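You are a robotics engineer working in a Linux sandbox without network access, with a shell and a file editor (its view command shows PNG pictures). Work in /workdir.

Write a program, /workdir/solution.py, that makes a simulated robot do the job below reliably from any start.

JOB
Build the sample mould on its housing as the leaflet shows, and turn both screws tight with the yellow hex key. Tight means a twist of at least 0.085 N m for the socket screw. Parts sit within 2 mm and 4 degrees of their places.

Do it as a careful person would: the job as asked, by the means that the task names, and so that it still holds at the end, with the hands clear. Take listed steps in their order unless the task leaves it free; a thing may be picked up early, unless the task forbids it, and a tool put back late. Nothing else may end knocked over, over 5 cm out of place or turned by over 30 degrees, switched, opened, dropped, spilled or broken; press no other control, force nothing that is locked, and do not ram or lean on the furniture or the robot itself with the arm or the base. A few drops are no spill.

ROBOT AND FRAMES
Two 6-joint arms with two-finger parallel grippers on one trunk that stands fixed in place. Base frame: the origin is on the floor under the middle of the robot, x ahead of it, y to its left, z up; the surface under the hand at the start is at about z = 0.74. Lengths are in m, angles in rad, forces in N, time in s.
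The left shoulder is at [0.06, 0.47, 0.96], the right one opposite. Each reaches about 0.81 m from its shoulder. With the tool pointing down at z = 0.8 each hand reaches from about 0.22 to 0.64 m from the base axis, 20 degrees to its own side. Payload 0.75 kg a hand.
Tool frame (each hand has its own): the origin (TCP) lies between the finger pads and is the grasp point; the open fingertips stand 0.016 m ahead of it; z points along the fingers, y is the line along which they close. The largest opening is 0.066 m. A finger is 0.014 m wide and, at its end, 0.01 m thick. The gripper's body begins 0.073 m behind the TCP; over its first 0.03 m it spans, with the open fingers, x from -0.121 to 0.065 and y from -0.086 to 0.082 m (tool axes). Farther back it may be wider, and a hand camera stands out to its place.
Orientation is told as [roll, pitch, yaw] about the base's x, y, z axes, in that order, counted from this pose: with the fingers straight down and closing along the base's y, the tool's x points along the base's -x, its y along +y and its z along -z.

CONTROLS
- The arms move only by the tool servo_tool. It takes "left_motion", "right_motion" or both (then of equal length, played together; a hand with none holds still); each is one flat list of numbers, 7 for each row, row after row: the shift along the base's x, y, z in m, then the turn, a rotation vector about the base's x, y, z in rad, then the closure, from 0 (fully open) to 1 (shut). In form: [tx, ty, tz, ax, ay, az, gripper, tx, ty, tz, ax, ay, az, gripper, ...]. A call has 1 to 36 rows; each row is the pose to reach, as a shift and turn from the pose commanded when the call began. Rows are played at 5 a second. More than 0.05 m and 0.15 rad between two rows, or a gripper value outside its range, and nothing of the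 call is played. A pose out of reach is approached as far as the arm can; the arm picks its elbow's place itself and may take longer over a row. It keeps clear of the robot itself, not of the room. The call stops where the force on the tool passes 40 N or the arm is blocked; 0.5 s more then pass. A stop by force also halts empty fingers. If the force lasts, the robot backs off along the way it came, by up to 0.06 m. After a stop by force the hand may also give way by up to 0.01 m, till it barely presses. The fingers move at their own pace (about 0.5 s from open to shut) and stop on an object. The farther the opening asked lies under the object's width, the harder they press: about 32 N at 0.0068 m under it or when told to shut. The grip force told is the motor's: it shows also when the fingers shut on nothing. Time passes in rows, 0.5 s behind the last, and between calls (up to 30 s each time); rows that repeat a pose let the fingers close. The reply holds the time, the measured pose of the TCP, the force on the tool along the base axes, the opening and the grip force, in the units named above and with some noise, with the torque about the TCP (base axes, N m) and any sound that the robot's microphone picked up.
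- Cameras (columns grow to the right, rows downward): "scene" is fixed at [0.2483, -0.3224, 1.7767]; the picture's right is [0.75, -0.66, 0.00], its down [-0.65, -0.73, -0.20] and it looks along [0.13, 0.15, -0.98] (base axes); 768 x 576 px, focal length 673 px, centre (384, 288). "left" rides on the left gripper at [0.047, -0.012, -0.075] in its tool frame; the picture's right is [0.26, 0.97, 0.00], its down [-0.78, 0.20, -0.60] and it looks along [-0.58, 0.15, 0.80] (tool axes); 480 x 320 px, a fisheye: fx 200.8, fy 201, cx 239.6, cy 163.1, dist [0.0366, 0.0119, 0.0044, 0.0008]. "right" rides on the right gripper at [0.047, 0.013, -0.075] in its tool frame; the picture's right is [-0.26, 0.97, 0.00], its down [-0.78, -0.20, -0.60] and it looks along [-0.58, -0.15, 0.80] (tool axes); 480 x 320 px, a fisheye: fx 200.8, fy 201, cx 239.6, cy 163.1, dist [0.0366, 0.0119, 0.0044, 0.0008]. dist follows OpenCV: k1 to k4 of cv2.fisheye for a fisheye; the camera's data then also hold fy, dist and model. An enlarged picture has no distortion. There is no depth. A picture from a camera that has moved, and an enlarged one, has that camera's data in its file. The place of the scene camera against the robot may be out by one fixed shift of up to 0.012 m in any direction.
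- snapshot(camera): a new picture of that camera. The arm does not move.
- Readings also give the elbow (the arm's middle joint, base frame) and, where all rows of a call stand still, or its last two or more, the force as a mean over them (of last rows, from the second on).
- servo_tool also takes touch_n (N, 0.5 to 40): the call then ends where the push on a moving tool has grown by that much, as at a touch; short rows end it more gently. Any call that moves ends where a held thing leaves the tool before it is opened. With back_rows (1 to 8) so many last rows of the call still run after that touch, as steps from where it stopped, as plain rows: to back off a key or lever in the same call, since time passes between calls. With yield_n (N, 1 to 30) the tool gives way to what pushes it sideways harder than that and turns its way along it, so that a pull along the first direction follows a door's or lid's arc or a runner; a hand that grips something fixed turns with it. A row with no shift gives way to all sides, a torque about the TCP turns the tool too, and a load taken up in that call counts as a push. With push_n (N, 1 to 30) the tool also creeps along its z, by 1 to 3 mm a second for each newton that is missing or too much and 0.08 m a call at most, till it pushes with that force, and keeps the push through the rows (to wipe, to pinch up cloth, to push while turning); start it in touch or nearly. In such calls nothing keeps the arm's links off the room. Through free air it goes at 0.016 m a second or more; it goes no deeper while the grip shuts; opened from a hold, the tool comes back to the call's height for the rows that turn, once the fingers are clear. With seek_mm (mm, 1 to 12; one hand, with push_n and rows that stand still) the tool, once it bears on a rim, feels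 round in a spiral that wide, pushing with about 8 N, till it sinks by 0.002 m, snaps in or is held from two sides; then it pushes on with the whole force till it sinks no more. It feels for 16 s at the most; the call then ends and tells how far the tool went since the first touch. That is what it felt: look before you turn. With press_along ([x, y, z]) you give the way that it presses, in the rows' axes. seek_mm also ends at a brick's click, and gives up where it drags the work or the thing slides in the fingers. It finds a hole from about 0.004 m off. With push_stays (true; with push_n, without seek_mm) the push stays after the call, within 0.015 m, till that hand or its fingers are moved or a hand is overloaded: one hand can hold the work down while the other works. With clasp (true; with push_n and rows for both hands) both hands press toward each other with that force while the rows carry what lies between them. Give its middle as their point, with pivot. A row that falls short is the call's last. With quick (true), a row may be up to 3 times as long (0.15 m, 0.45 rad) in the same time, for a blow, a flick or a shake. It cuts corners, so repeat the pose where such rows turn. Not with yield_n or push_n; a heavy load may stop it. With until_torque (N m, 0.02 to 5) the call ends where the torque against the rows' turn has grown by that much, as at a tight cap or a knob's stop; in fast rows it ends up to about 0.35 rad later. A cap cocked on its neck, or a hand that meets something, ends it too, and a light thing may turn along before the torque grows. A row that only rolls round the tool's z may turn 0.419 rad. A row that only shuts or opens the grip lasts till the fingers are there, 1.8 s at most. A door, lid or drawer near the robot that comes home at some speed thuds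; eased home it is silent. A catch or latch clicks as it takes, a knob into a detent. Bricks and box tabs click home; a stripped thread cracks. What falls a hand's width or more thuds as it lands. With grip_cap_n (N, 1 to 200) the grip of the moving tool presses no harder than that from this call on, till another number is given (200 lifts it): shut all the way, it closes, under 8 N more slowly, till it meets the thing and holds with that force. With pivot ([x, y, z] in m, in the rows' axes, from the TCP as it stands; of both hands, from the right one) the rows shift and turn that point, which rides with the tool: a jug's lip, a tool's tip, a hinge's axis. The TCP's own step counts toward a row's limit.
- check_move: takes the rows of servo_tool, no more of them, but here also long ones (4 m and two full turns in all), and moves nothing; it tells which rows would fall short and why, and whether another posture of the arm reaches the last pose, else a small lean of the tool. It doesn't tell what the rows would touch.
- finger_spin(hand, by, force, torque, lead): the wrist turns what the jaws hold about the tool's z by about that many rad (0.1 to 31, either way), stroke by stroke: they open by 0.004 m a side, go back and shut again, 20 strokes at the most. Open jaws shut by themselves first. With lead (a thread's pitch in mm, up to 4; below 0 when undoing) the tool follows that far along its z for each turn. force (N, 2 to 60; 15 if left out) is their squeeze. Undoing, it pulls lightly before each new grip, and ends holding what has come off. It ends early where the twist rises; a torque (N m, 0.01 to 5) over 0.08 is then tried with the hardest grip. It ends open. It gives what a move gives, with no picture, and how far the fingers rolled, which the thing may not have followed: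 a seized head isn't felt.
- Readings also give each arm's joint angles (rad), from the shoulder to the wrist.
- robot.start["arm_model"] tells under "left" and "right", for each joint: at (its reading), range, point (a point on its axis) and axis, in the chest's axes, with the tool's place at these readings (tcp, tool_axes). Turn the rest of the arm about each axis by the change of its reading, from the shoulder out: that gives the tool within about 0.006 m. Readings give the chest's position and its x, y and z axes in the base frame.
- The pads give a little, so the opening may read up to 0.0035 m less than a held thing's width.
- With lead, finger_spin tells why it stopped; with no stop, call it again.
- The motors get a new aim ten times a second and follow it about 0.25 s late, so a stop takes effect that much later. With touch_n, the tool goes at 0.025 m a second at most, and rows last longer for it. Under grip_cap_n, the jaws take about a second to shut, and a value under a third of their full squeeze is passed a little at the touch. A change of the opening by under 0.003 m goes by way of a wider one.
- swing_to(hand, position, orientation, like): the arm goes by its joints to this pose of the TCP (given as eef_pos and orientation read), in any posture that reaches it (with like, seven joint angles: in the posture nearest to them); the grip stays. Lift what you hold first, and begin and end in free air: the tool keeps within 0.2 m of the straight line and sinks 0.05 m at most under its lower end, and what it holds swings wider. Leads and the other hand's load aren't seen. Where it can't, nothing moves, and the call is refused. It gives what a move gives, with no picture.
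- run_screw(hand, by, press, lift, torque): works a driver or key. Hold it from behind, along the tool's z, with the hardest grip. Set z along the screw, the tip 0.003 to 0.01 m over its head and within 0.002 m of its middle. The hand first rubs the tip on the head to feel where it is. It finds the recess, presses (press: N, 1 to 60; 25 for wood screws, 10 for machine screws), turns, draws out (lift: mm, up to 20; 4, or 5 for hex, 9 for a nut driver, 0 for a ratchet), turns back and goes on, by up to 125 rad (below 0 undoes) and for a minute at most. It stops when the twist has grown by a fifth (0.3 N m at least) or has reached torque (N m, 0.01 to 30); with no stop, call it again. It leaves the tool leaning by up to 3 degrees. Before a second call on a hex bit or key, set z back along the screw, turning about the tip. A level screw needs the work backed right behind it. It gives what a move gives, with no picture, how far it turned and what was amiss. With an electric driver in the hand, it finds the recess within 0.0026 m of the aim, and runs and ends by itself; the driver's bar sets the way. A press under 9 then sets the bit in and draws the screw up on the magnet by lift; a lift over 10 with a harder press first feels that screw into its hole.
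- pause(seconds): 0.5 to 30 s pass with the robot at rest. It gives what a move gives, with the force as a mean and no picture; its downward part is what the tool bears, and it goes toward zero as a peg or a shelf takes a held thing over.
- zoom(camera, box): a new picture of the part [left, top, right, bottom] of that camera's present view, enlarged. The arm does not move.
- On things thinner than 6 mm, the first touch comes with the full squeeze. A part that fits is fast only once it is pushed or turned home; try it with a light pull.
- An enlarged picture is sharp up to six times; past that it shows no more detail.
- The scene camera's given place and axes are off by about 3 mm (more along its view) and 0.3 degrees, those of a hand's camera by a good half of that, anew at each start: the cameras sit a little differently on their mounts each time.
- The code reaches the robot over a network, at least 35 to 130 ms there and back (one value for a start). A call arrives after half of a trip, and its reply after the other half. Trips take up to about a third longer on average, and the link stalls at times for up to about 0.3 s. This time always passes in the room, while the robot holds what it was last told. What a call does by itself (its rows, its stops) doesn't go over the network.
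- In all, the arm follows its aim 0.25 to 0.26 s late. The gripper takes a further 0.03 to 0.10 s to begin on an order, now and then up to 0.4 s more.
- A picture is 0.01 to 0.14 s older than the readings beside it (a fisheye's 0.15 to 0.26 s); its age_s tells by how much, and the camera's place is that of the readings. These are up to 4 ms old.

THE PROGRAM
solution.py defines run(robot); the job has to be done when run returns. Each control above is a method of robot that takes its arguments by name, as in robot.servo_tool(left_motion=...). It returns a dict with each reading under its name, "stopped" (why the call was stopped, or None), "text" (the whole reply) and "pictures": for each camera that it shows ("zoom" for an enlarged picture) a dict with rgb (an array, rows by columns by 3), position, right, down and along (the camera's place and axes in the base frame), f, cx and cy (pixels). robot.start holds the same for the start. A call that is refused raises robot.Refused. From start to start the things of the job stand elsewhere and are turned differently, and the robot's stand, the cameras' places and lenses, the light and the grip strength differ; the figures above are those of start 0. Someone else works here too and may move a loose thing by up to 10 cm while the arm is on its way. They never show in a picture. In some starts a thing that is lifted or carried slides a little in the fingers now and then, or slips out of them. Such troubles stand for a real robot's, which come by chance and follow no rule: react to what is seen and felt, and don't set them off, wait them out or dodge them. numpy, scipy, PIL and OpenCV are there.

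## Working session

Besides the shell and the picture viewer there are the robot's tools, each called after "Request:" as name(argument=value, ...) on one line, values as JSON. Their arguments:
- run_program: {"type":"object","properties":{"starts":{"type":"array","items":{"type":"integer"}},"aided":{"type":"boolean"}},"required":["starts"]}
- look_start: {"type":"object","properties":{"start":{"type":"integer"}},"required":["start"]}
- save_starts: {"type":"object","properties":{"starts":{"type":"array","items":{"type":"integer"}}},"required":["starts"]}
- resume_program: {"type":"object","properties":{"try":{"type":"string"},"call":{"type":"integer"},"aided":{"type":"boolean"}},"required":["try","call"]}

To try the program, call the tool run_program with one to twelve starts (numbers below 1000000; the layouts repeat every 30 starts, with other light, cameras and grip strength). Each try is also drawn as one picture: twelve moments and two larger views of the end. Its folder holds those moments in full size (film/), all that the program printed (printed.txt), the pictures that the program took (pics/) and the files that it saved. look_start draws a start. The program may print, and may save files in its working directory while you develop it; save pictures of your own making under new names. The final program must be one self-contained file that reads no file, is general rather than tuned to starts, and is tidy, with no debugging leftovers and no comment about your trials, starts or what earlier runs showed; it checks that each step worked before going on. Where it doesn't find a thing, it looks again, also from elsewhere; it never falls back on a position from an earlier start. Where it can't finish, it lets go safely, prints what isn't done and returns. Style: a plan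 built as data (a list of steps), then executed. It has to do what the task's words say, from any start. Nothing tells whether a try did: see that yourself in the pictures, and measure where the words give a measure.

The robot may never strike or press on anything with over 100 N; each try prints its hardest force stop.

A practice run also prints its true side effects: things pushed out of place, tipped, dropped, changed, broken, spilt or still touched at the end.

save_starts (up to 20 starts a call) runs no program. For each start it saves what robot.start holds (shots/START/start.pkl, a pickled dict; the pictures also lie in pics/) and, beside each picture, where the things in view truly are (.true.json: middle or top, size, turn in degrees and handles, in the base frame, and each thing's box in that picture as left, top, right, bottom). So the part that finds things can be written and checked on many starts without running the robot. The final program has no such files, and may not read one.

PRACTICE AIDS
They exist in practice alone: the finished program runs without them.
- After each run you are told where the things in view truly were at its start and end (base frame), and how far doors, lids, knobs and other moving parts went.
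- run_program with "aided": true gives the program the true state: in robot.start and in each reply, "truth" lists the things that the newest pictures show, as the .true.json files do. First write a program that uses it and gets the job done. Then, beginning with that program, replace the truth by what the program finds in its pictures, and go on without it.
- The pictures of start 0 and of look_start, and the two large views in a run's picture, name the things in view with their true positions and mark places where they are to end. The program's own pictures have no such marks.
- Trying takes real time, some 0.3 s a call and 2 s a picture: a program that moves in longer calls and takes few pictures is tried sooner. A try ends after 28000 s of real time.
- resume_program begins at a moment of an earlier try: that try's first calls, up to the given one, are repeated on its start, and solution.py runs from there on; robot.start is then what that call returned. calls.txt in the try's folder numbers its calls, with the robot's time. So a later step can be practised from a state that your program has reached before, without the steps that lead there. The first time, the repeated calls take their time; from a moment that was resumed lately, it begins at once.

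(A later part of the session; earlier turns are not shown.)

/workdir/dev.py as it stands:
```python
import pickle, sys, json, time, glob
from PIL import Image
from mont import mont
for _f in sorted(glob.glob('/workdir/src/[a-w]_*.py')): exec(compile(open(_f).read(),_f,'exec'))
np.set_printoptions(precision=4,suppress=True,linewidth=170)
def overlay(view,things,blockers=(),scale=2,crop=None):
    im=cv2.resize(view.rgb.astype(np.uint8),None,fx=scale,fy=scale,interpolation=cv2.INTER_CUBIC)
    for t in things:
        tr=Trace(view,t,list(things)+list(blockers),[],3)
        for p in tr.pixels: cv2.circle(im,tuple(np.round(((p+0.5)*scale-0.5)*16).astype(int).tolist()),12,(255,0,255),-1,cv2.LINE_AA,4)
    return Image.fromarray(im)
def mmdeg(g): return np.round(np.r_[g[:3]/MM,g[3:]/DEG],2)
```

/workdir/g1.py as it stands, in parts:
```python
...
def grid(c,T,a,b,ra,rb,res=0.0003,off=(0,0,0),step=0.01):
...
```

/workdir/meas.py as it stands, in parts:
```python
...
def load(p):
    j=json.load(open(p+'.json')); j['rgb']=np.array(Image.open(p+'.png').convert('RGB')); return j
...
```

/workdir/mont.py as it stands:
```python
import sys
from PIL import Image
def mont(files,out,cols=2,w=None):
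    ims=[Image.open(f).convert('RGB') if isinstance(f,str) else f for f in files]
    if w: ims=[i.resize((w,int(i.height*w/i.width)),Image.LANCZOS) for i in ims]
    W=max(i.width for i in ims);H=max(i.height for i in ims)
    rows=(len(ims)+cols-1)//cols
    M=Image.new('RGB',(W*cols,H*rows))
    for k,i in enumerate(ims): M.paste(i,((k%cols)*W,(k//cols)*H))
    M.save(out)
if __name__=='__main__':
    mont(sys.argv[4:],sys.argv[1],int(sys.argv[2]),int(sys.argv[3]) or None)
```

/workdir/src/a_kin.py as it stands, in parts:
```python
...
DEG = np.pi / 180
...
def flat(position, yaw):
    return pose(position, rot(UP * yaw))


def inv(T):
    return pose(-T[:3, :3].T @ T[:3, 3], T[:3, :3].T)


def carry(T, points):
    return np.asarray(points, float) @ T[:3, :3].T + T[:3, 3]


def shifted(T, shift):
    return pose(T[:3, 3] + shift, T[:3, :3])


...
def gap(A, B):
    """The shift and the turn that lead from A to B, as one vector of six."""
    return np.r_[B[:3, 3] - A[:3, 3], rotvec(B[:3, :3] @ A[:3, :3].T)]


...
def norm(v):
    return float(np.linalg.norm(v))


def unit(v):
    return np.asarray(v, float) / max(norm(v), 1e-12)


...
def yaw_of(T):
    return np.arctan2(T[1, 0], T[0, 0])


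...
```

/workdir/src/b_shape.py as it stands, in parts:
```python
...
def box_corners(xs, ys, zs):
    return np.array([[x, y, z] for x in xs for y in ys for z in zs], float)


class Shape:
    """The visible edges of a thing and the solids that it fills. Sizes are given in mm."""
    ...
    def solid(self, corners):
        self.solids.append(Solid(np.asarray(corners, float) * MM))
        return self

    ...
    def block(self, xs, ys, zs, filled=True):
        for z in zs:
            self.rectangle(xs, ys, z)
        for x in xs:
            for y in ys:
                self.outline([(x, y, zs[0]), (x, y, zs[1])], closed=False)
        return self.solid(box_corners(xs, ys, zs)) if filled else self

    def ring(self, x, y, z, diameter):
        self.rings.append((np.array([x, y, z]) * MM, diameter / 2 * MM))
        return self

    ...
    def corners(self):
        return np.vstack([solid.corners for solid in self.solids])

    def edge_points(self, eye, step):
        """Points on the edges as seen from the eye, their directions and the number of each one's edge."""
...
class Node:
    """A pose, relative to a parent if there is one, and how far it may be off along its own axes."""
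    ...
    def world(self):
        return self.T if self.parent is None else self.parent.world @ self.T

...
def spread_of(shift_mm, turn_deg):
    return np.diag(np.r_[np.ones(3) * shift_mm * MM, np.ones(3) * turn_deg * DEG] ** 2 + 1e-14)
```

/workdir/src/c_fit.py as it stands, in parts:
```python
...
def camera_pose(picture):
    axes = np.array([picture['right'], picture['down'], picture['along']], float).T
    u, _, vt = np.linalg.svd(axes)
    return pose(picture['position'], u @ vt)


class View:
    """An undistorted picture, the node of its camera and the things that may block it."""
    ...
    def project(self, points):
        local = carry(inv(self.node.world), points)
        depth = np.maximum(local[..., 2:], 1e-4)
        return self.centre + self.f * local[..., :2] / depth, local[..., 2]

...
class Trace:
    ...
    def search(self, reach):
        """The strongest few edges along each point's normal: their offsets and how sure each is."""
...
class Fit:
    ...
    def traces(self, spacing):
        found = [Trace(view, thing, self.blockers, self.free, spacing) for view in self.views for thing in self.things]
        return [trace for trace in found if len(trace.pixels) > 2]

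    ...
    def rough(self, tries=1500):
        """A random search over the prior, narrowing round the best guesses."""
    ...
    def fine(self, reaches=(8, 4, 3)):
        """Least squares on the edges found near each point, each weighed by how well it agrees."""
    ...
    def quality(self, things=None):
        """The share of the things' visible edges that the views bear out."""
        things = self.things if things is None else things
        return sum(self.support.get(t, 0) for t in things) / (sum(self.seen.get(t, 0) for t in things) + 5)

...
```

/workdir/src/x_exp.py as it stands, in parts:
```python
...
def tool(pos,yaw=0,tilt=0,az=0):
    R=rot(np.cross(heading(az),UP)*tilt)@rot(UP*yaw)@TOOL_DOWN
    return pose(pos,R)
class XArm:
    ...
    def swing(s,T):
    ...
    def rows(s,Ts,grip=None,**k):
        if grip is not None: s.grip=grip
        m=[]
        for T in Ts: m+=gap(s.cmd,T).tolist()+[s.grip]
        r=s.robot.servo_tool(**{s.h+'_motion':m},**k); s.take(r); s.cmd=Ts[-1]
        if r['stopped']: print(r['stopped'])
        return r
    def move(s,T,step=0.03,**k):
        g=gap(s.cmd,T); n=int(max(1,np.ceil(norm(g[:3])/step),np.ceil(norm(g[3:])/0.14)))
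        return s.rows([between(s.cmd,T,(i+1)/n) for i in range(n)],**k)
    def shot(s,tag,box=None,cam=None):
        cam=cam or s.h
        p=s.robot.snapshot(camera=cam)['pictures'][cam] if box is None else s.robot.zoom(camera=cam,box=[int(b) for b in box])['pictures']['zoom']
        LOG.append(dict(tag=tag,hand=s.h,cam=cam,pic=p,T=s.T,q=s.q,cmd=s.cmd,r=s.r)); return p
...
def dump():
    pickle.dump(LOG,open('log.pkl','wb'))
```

View /workdir/v/a.png

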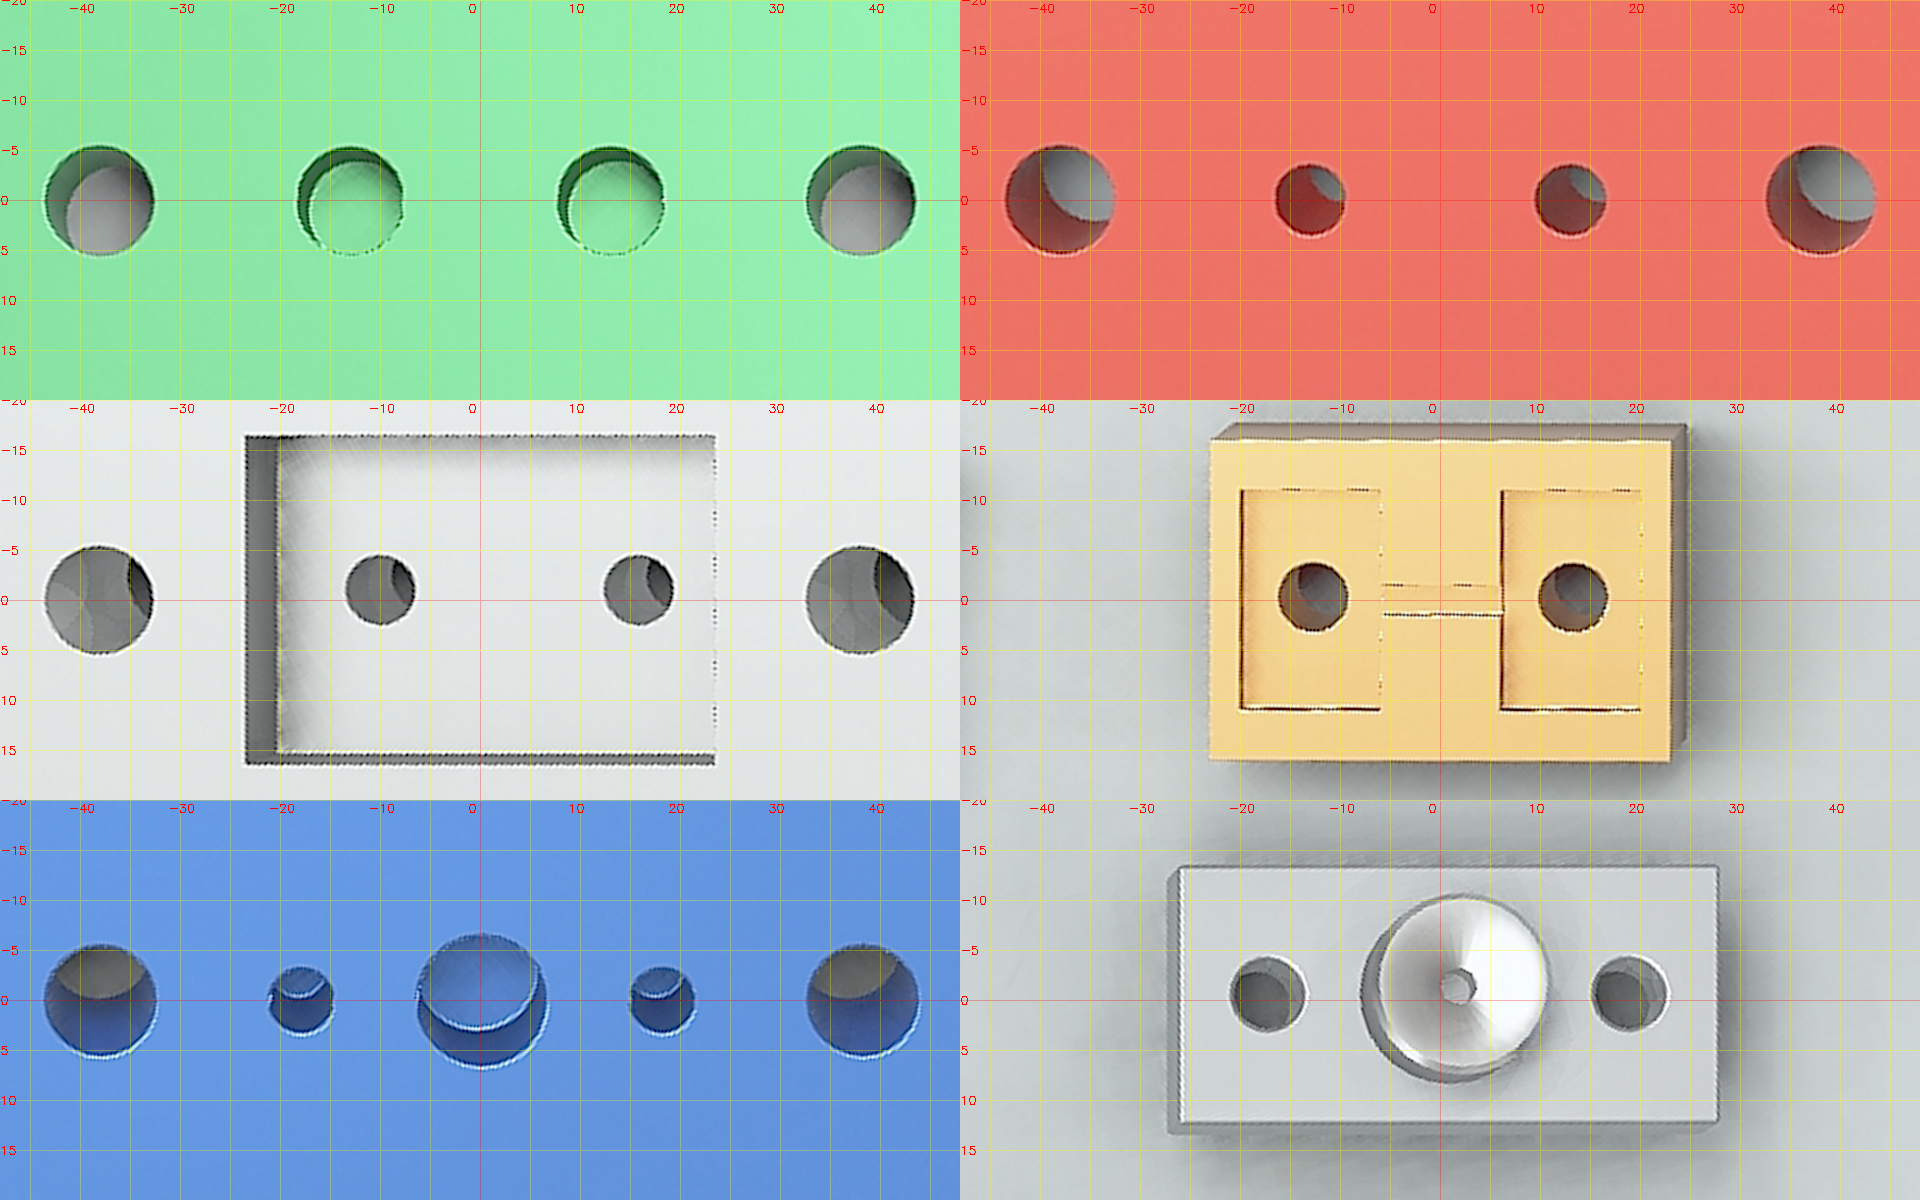

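```bash
cd /workdir; cat > g3.py <<'EOF'
exec(open('dev.py').read())
from g1 import grid
L=pickle.load(open('runs/004_start0/log.pkl','rb'))
C,Ts=pickle.load(open('cam0.pkl','rb'))
def cc(i):
    c=dict(L[i]['pic']); c.update(position=C[:3,3],right=C[:3,0],down=C[:3,1],along=C[:3,2],cx=c['cx']-.5,cy=c['cy']-.5); return c
H=flat([.55,-.15,.74],-90*DEG)
ims=[grid(cc(15),H,0,1,(0.02,.11),(-.05,.05),0.00015,(0,0,z),0.005) for z in (.012,.062)]
ims+=[grid(cc(14),H,0,1,(-0.11,-0.02),(-.05,.05),0.00015,(0,0,z),0.005) for z in (.012,)]
ims+=[grid(cc(17),flat([.38,0,.74],-90*DEG),0,1,(-0.09,.09),(-.03,.03),0.0003,(0,0,.01),0.01),grid(cc(16),flat([.38,-.44,.74],-90*DEG),0,1,(-0.09,.09),(-.03,.03),0.0003,(0,0,.02),0.01),grid(cc(13),flat([.47,-.53,.74],-90*DEG),0,1,(-0.04,.06),(-.03,.04),0.00017,(0,0,.04),0.01)]
M=Image.new('RGB',(1800,1080))
for k in range(3): M.paste(ims[k],(600*k,0)); M.paste(ims[3+k],(600*k,667))
M.save('v/a.png')
EOF
python3 g3.py
cat > e3.py <<'EOF'
def box_for(pic,X,half):
    d=np.array(X)-pic['position']; l=np.array([d@pic['right'],d@pic['down'],d@pic['along']]); th=np.arctan2(np.hypot(l[0],l[1]),l[2])
    uv=np.array([239.6,163.1])+200.9*th*(1+.0366*th**2+.0119*th**4)*l[:2]/np.hypot(l[0],l[1])
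    return [uv[0]-half,uv[1]-half,uv[0]+half,uv[1]+half]
def run(robot):
    L=XArm(robot,'left'); R=XArm(robot,'right')
    L.swing(tool([0.15,0.72,1.05],1.2))
    def look(tag,X,az,tilt,dist,halves):
        T=tool([0,0,0],az,tilt,az); cam=carry(T,[.047,.012,-.075])
        d=unit(T[:3,:3]@[-.2,0,1]); T[:3,3]=np.array(X)-d*dist-cam
        print(tag,np.round(T[:3,3],3))
        R.move(shifted(R.cmd,[0,0,max(0.0,0.93-R.cmd[2,3])]))
        if R.swing(shifted(T,[0,0,0.08])):
            R.move(T); R.rows([T]*2); p=R.shot(tag,[100,30,380,250])
            for h in halves: R.shot(tag+'z',box_for(p,X,h))
    look('screw',[.295,-.217,.75],1.0,0.9,.135,[22])
    look('screw',[.315,-.311,.75],0.6,0.35,.135,[22])
    look('bush',[.357,-.547,.753],-0.9,0.9,.145,[50])
    look('spring',[.405,-.381,.754],0.9,0.8,.145,[35])
    look('key',[.47,-.53,.80],0.0,1.05,.16,[70])
    look('pin',[.38,.018,.78],0.9,1.0,.15,[65])
    look('housing',[.55,-.15,.80],0.2,1.05,.19,[90,50])
    look('housing',[.55,-.19,.80],1.2,1.05,.17,[70])
    look('blue',[.55,-.375,.76],0.0,0.0,.135,[45])
    print(robot.zoom(camera='right',box=[200.5,100.2,250.7,103])['text'])
    dump()
EOF
cat src/a_kin.py src/x_exp.py e3.py > solution.py
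```

```text
(no output)
```

View /workdir/v/a.png

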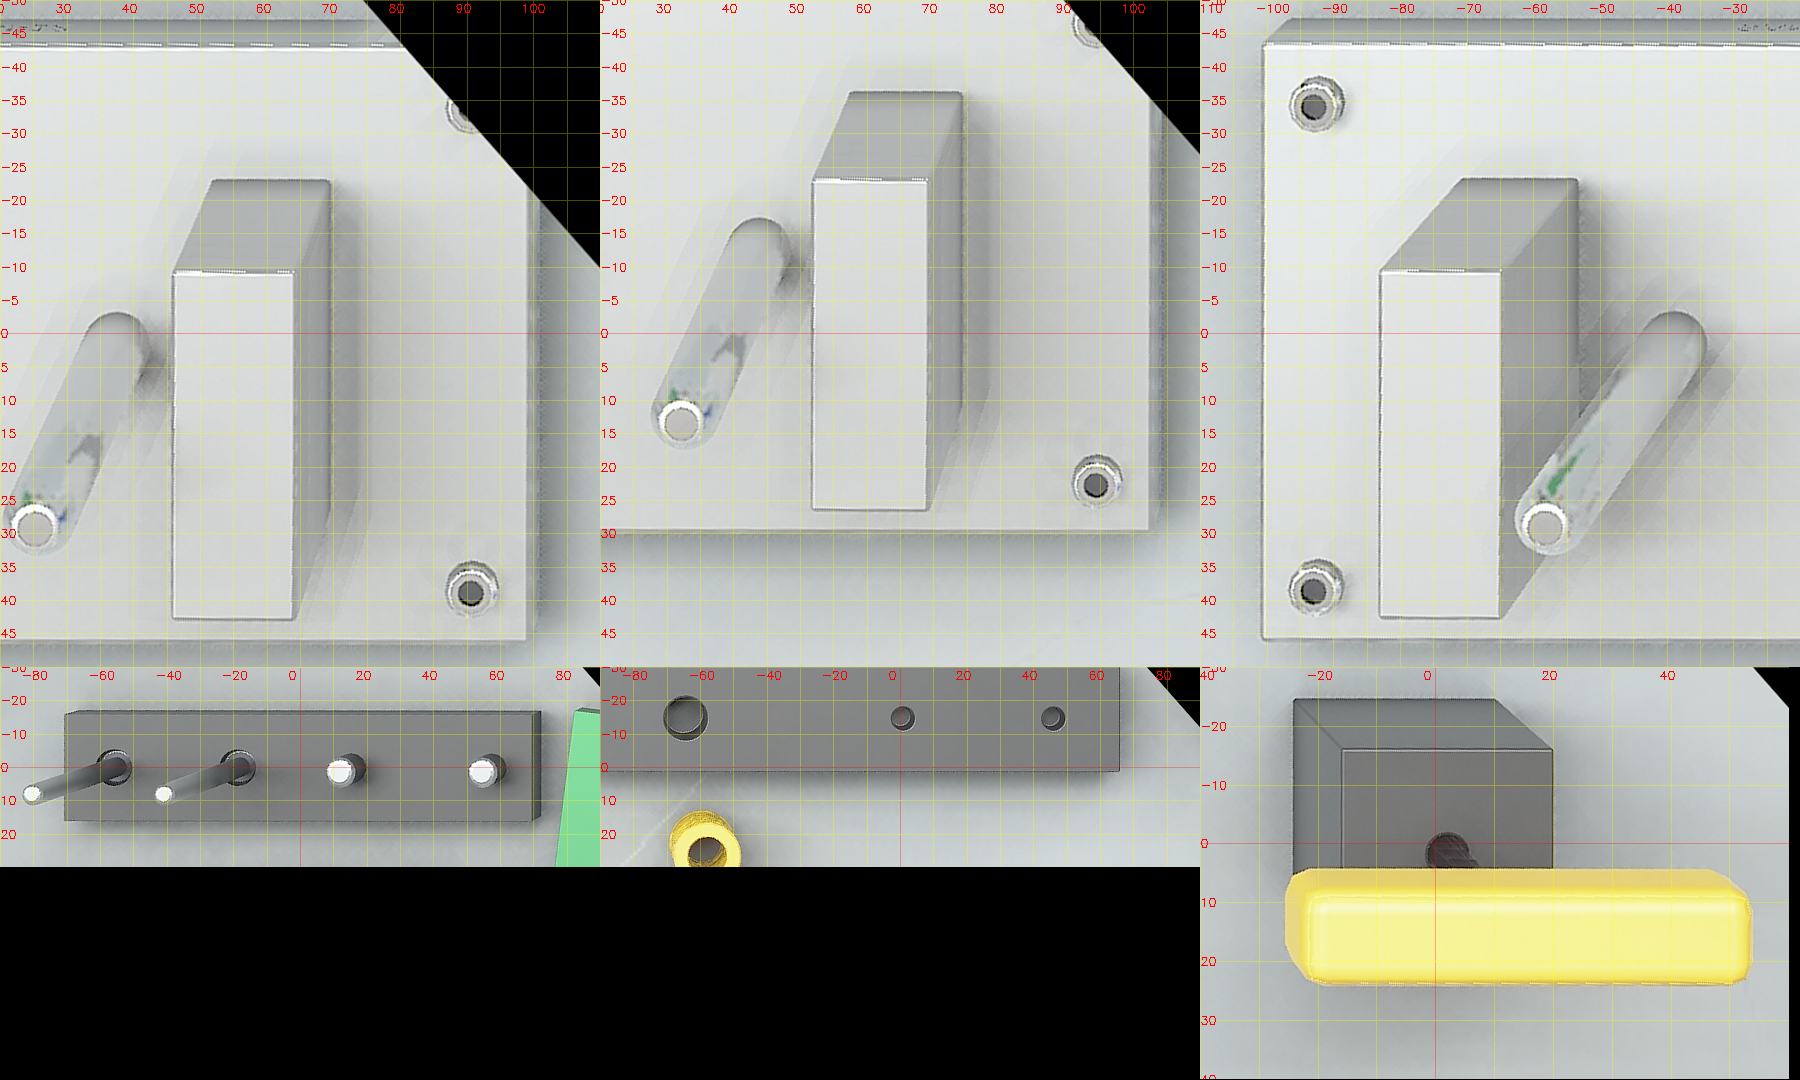

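Request:
run_program(starts=[0], aided=true)

```text
start 0: the program crashed; ended at 53 s after 43 calls; force stops 0; side effects: none; picture: runs/005_start0/film.png
truly, at the start (base frame, m): ejector plate middle [0.416, -0.101, 0.745], turned -173.0 degrees; retainer plate middle [0.592, 0.051, 0.745], turned -87.0 degrees; core plate middle [0.462, 0.029, 0.75], turned -102.0 degrees; core insert middle [0.384, -0.186, 0.748], turned -89.0 degrees; cavity plate middle [0.55, -0.375, 0.75], turned -91.0 degrees; sprue bush middle [0.357, -0.547, 0.753], turned -26.0 degrees; ejector pin middle [0.38, 0.055, 0.78], turned -90.0 degrees; return spring middle [0.657, -0.167, 0.754], turned 146.0 degrees; ejector pin middle [0.38, 0.018, 0.78], turned -90.0 degrees; return spring middle [0.405, -0.381, 0.754], turned 110.0 degrees; socket screw middle [0.295, -0.217, 0.75], turned -8.0 degrees; socket screw middle [0.315, -0.311, 0.75], turned 170.0 degrees; t-handle hex key middle [0.47, -0.53, 0.796], turned -90.0 degrees
truly, at the end (base frame, m): ejector plate middle [0.416, -0.101, 0.745], turned -173.0 degrees; retainer plate middle [0.592, 0.051, 0.745], turned -87.0 degrees; core plate middle [0.462, 0.029, 0.75], turned -102.0 degrees; core insert middle [0.384, -0.186, 0.748], turned -89.0 degrees; cavity plate middle [0.55, -0.375, 0.75], turned -91.0 degrees; sprue bush middle [0.357, -0.547, 0.753], turned -26.0 degrees; ejector pin middle [0.38, 0.055, 0.78], turned -90.0 degrees; return spring middle [0.657, -0.167, 0.754], turned 146.0 degrees; ejector pin middle [0.38, 0.018, 0.78], turned -90.0 degrees; return spring middle [0.405, -0.381, 0.754], turned 110.0 degrees; socket screw middle [0.295, -0.217, 0.75], turned -8.0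 degrees; socket screw middle [0.315, -0.311, 0.75], turned 170.0 degrees; leaflet middle [0.794, -0.253, 0.873], turned -91.0 degrees; t-handle hex key middle [0.47, -0.53, 0.796], turned -90.0 degrees
screw [ 0.288 -0.251  0.802]
screw [ 0.321 -0.321  0.811]
bush [ 0.322 -0.522  0.809]
spring [ 0.392 -0.416  0.814]
key [ 0.407 -0.542  0.854]
pin [ 0.358 -0.03   0.834]
housing [ 0.463 -0.18   0.864]
Traceback (most recent call last):
  File "solution.py", line 211, in run
    look('housing',[.55,-.15,.80],0.2,1.05,.19,[90,50])
    ~~~~^^^^^^^^^^^^^^^^^^^^^^^^^^^^^^^^^^^^^^^^^^^^^^^
  File "solution.py", line 204, in look
    for h in halves: R.shot(tag+'z',box_for(p,X,h))
                     ~~~~~~^^^^^^^^^^^^^^^^^^^^^^^^
  File "solution.py", line 181, in shot
    p=s.robot.snapshot(camera=cam)['pictures'][cam] if box is None else s.robot.zoom(camera=cam,box=[int(b) for b in box])['pictures']['zoom']
                                                                        ~~~~~~~~~~~~^^^^^^^^^^^^^^^^^^^^^^^^^^^^^^^^^^^^^^
Refused: -14 is not a number from 0 to 320
```

```bash
cd /workdir; P=runs/005_start0/pics; ls $P/*zoom.png | wc -l; F=($(ls $P/*zoom.png)); python3 mont.py v/a.png 4 0 ${F[1]} ${F[3]} ${F[5]} ${F[7]} ${F[9]} ${F[11]} ${F[12]} ${F[10]}; cat ${F[1]%png}json
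```

```text
13
{"position": [0.2277, -0.3205, 0.8236], "right": [-0.7284, 0.653, 0.2072], "down": [0.1935, -0.0941, 0.9766], "along": [0.6572, 0.7514, -0.0578], "f": 1713.6, "cx": 197.0, "cy": 1187.0, "age_s": 0.198}
```

View /workdir/v/a.png

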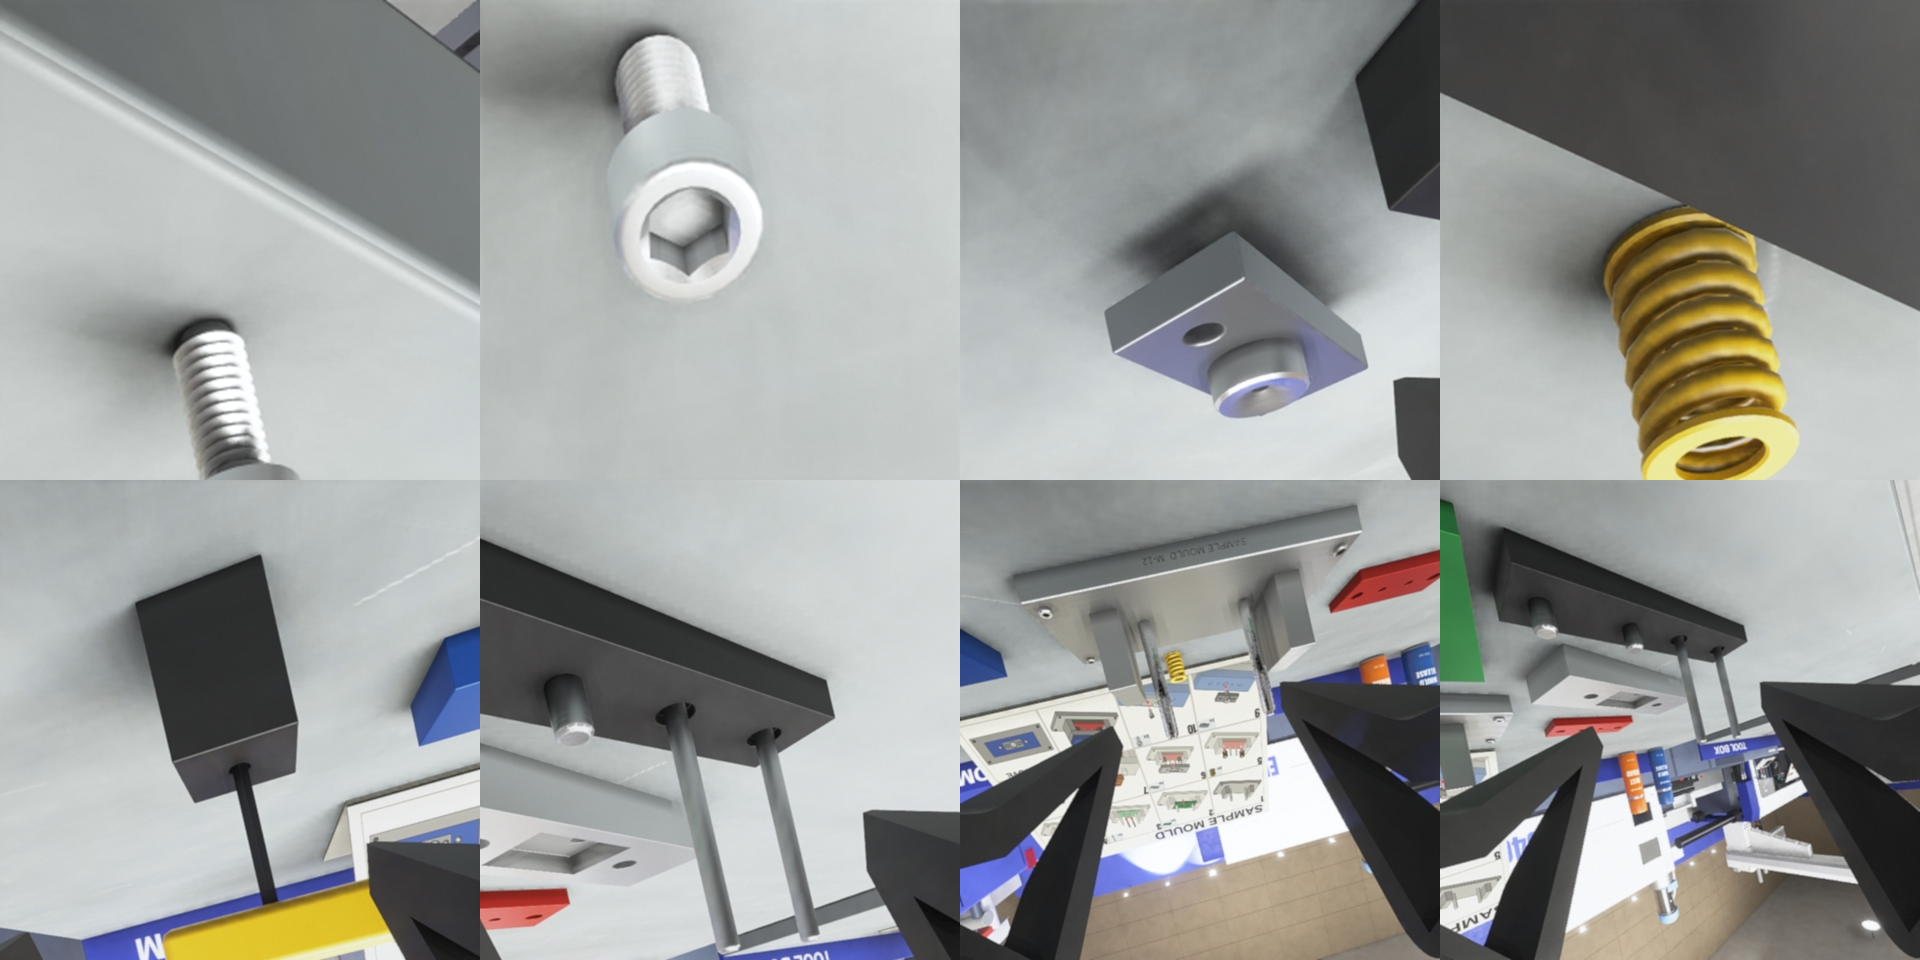

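```bash
cd /workdir; cat > g4.py <<'EOF'
exec(open('dev.py').read())
L=pickle.load(open('runs/004_start0/log.pkl','rb'))
C,Ts=pickle.load(open('cam0.pkl','rb'))
p=dict(hw=45,hh=12,r0=53,r1=70,rw=25,rh=62,pd=9.6,pz=100,pc=96,pt=6,sx=91.5,sy=36,sd=8,sh=15,si=4,
 bl=70,bw=16,bh=11,bo=0,pegd=9,pegh=24,peg1=15,peg2=56,pind=6,pint=4.5,pinc=70,hd=11,
 sl=70,sw=16,sh2=18,s1=-55,s2=11,s3=55,kw=18,kh=50,kd=7,f0=10,f1=18,bd=17,bhd=7.5,pk=8,gd=6,ad=20,ai=11,cd=13,cp=12,hx=36,hy=8,hz=88)
def shapes(p):
    g=type('P',(),p); S={}
    s=Shape().block((-100,100),(-g.hw,g.hw),(0,g.hh))
    for k in (-1,1):
        s.block(sorted((k*g.r0,k*g.r1)),(-g.rw,g.rw),(g.hh,g.rh)).rod(k*38,0,(g.hh,g.pc),g.pd,rims=(1,0)).rod(k*38,0,(g.pc,g.pz),g.pd,g.pt,rims=(1,1))
        for m in (-1,1): s.rod(k*g.sx,m*g.sy,(g.hh,g.sh),g.sd,rims=(1,0)).ring(k*g.sx,m*g.sy,g.sh,g.si)
    S['housing']=s
    def plate(l,h,holes):
        s=Shape().block((-l,l),(-25,25),(0,h))
        for x,d in holes: s.ring(x,0,h,d).ring(-x,0,h,d)
        return s
    S['green']=plate(50,10,[(38,11),(13,11)]); S['red']=plate(50,10,[(38,11),(13,7)]); S['blue']=plate(70,20,[(38,11),(18,6.5)]).ring(0,0,20,g.cd)
    s=Shape().block((-70,70),(-25,25),(0,20),False).block((-23.5,23.5),(-16.5,16.5),(20-g.pk,20),False)
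    s.solid(box_corners((-70,70),(-25,25),(0,20-g.pk)))
    for k in (-1,1):
        s.solid(box_corners((k*23.5,k*70),(-25,25),(0,20))).solid(box_corners((-70,70),(k*16.5,k*25),(0,20))).ring(k*38,0,20,11).ring(k*13,0,20-g.pk,7)
    S['core']=s
    S['insert']=Shape().block((-23,23),(-16,16),(0,16))
    s=Shape().block((-g.bl,g.bl),(-g.bw,g.bw),(0,g.bh))
    for x in (g.peg1,g.peg2): s.rod(x,0,(g.bh,g.pegh),g.pegd)
    for x in (-55,-18.3): s.ring(x,0,g.bh,g.hd).rod(x,0,(g.bh,4+g.pinc),g.pind,rims=(0,0)).rod(x,0,(4+g.pinc,75),g.pind,g.pint,rims=(0,1))
    S['pinbar']=s
    S['bar']=Shape().block((-g.sl,g.sl),(-g.sw,g.sw),(0,g.sh2)).ring(g.s1,0,g.sh2,13).ring(g.s2,0,g.sh2,7).ring(g.s3,0,g.sh2,7)
    S['stand']=Shape().block((-g.kw,g.kw),(-g.kw,g.kw),(0,g.kh)).ring(0,0,g.kh,g.kd).rod(0,0,(g.kh,92),5.4,rims=(0,0))
    S['bush']=Shape().block((-27,27),(-13,13),(g.f0,g.f1)).rod(0,0,(g.f1,26),g.bd).ring(18,0,g.f1,g.bhd).ring(-18,0,g.f1,g.bhd)
    S['spring']=Shape().rod(0,0,(0,29),g.ad).ring(0,0,29,g.ai)
    return S
S=shapes(p); pl=spread_of([3,3,0],[0,0,.5]); fx=spread_of([3,3,0],[0,0,0])
N={k:Node(T,pl,shape=S[k]) for k,T in zip(('green','red','core','insert','blue'),Ts)}
for k,xy,y,sp in [('housing',(.5515,-.1495),-90,fx),('pinbar',(.38,0),-90,fx),('bar',(.365,-.43),-90,fx),('stand',(.4715,-.532),-90,fx),('bush',(.357,-.547),-26,pl),('spring',(.405,-.381),0,fx)]:
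    N[k]=Node(flat([*xy,.74],y*DEG),sp,shape=S[k])
things=list(N.values())
cam=Node(C,spread_of(2,.1)); sv=[View(L[i]['pic'],cam) for i in (1,2,3,4,5,6,10,13,14,15,16,17)]
def fingers(w):
    s=Shape()
    for k in (-1,1):
        h=w*500
        s.solid([(x,k*(h+y),z) for xs,ys,z in [((-7,7),(0,2),15),((-28,28),(4,27),-45),((-28,28),(6,27),-75)] for x in xs for y in ys])
    return s
pics=[L[i]['pic'] for i in range(28,37)]
for f in sorted(glob.glob('runs/005_start0/pics/*zoom.json')):
    j=json.load(open(f)); j['rgb']=np.array(Image.open(f[:-4]+'png')); pics.append(j)
mount=inv(L[28]['T'])@camera_pose(L[28]['pic']); hv=[];hands=[]
for pic in pics:
    Cp=camera_pose(pic)
    if pic['f']<330:
        hand=Node(Cp@inv(mount),spread_of(6,3),shape=fingers(.066)); hand.read=hand.T.copy(); c=Node(mount,parent=hand); hands.append(hand)
        v=View(pic,c,[hand]); Fit([v],things,[hand]).rough(3000); F=Fit([v],things,[hand]).fine((10,6,4)); print(mmdeg(gap(hand.read,hand.T)),round(F.quality(),2)); hand.q=F.quality()
    else: v=View(pic,c,[hand])
    hv.append(v)
for k in ('housing','pinbar','bar','stand'): Fit(sv,[N[k]],[N[k]],things).rough()
views=sv+[v for v in hv if v.node.parent.q>0.35]; free=[cam]+hands+things[1:]; keys=list(p); p0=dict(p)
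for it,reach in enumerate((8,8,6,5,4,3,3)):
    S=shapes(p); D=[shapes({**p,k:p[k]+1e-4}) for k in keys]
    for k in N: N[k].shape=S[k]
    F=Fit(views,things,free); R=[];O=[];W=[];SH=[]
    for t in F.traces(5):
        name=[k for k in N if N[k] is t.thing][0]; T=t.thing.world; eye=carry(inv(T),t.view.node.world[:3,3]); step=5*max(norm(eye)-.03,.05)/t.view.f
        P=t.view.project(carry(T,S[name].edge_points(eye,step)[0]))[0]; idx=np.argmin(np.linalg.norm(P[None]-t.pixels[:,None],axis=2),1)
        cols=np.zeros((len(idx),len(keys)))
        for j,d in enumerate(D):
            if np.allclose(d[name].corners.sum(0),S[name].corners.sum(0),0,1e-12) and np.allclose(np.abs(d[name].corners).sum(),np.abs(S[name].corners).sum(),0,1e-12) and all(np.array_equal(a[0],b[0]) and a[1]==b[1] for a,b in zip(d[name].rings,S[name].rings)): continue
            Q=t.view.project(carry(T,d[name].edge_points(eye,step)[0]))[0]
            if len(Q)==len(P): cols[:,j]=((Q-P)[idx]*t.normals).sum(1)/1e-4
        t.search(reach); R.append(np.c_[t.rows,cols]);O.append(t.offsets);W.append(t.sureness);SH.append(1/np.sqrt(np.bincount(t.numbers)[t.numbers]))
    rows=np.vstack(R);offs=np.vstack(O);su=np.vstack(W);sh=np.concatenate(SH); info=np.linalg.inv(block_diag(F.prior,np.eye(len(keys))*4)); st=np.zeros(len(info))
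    for w in np.geomspace(reach/2,0.8,7):
        mi=offs-(rows@st)[:,None]; li=su*np.exp(-.5*(mi/w)**2); we=li/(li.sum(1,keepdims=True)+.15)*sh[:,None]/max(.6,.5*w)**2
        A=rows.T@(rows*we.sum(1)[:,None])+info; st=np.linalg.solve(A,rows.T@(we*offs).sum(1))
    F.move(st[:6*len(free)])
    for j,k in enumerate(keys): p[k]+=st[6*len(free)+j]
sd=np.sqrt(np.diag(np.linalg.inv(A)))[6*len(free):]
print(' '.join(f'{k}={p[k]:.1f}({s:.1f})' for k,s in zip(keys,sd)))
for k in N: print(k,N[k].T[:2,3],round(yaw_of(N[k].T)/DEG,1),end='; ')
pickle.dump(({k:N[k].T for k in N},[(h.read,h.T,h.q) for h in hands]),open('map0.pkl','wb'))
mont([overlay(v,things,scale=1.33) for v in [hv[2],hv[3],hv[4],hv[14],hv[18],hv[20],hv[21]]]+[overlay(v,things,scale=0.83) for v in (sv[10],sv[9])],'v/a.png',3)
EOF
time python3 g4.py
```

```text
[ 3.01  7.85 -0.4   1.87 -0.6  -0.54] 0.64
[-1.79  5.49 -1.25  2.25 -1.2   0.25] 0.59
[ 2.38  1.91  1.36  1.47 -1.77 -1.55] 0.76
[ 0.41  5.74 -2.19  2.09 -1.69 -0.7 ] 0.8
[ 1.31  5.9   0.92  2.53 -1.53 -0.95] 0.69
[-0.45  3.93  2.96  2.03 -1.77 -0.82] 0.69
[-2.49  5.81 -1.93  2.11 -1.14  0.42] 0.61
[-0.66  4.38  2.13  1.96 -1.51 -0.68] 0.75
[ 1.9   4.3   0.07  2.12 -1.85 -0.98] 0.67
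[-9.17 -6.51 -4.81 -2.    2.56 -1.  ] 0.74
[ 2.23  3.37  2.69  1.2  -1.91 -1.54] 0.59
[-11.22   3.07  -7.87   1.71   0.48  -1.04] 0.64
[-7.09 -4.93 -5.99 -2.43  0.38 -2.31] 0.66
[-16.19  -2.55   4.44   0.22   5.15  -1.86] 0.7
[-10.33  -3.4   -7.72  -1.47   2.23  -0.16] 0.73
[-11.64   2.23 -10.04   1.64   1.86   0.61] 0.62
hw=44.5(0.0) hh=15.6(0.1) r0=52.4(0.0) r1=70.0(0.0) rw=24.6(0.0) rh=66.2(0.1) pd=9.8(0.0) pz=103.5(0.1) pc=100.0(0.1) pt=4.7(0.1) sx=91.1(0.0) sy=36.0(0.0) sd=3.5(0.1) sh=17.5(0.1) si=5.1(0.1) bl=70.0(0.0) bw=16.0(0.0) bh=11.8(0.0) bo=0.0(2.0) pegd=8.7(0.0) pegh=22.9(0.1) peg1=16.1(0.0) peg2=58.2(0.1) pind=5.9(0.0) pint=4.4(0.1) pinc=70.5(0.3) hd=10.8(0.1) sl=70.7(0.1) sw=15.9(0.0) sh2=19.8(0.1) s1=-56.0(0.1) s2=9.1(0.1) s3=54.3(0.1) kw=17.9(0.0) kh=44.9(0.1) kd=7.4(0.1) f0=11.5(0.1) f1=19.1(0.1) bd=18.0(0.1) bhd=7.4(0.1) pk=7.9(0.1) gd=6.0(2.0) ad=19.3(0.0) ai=11.7(0.1) cd=13.0(0.1) cp=12.0(2.0) hx=36.0(2.0) hy=8.0(2.0) hz=88.0(2.0)
green [ 0.4157 -0.1007] -172.9; red [0.5926 0.0511] -87.4; core [0.4618 0.029 ] -102.2; insert [ 0.3837 -0.1857] -88.5; blue [ 0.5501 -0.3757] -91.1; housing [ 0.5503 -0.15  ] -90.0; pinbar [0.38   0.0002] -90.0; bar [ 0.3649 -0.4315] -90.0; stand [ 0.4704 -0.531 ] -90.0; bush [ 0.3569 -0.5476] -26.2; spring [ 0.4051 -0.3814] -0.0; 
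real	1m34.324s
user	1m46.634s
sys	0m6.412s
```

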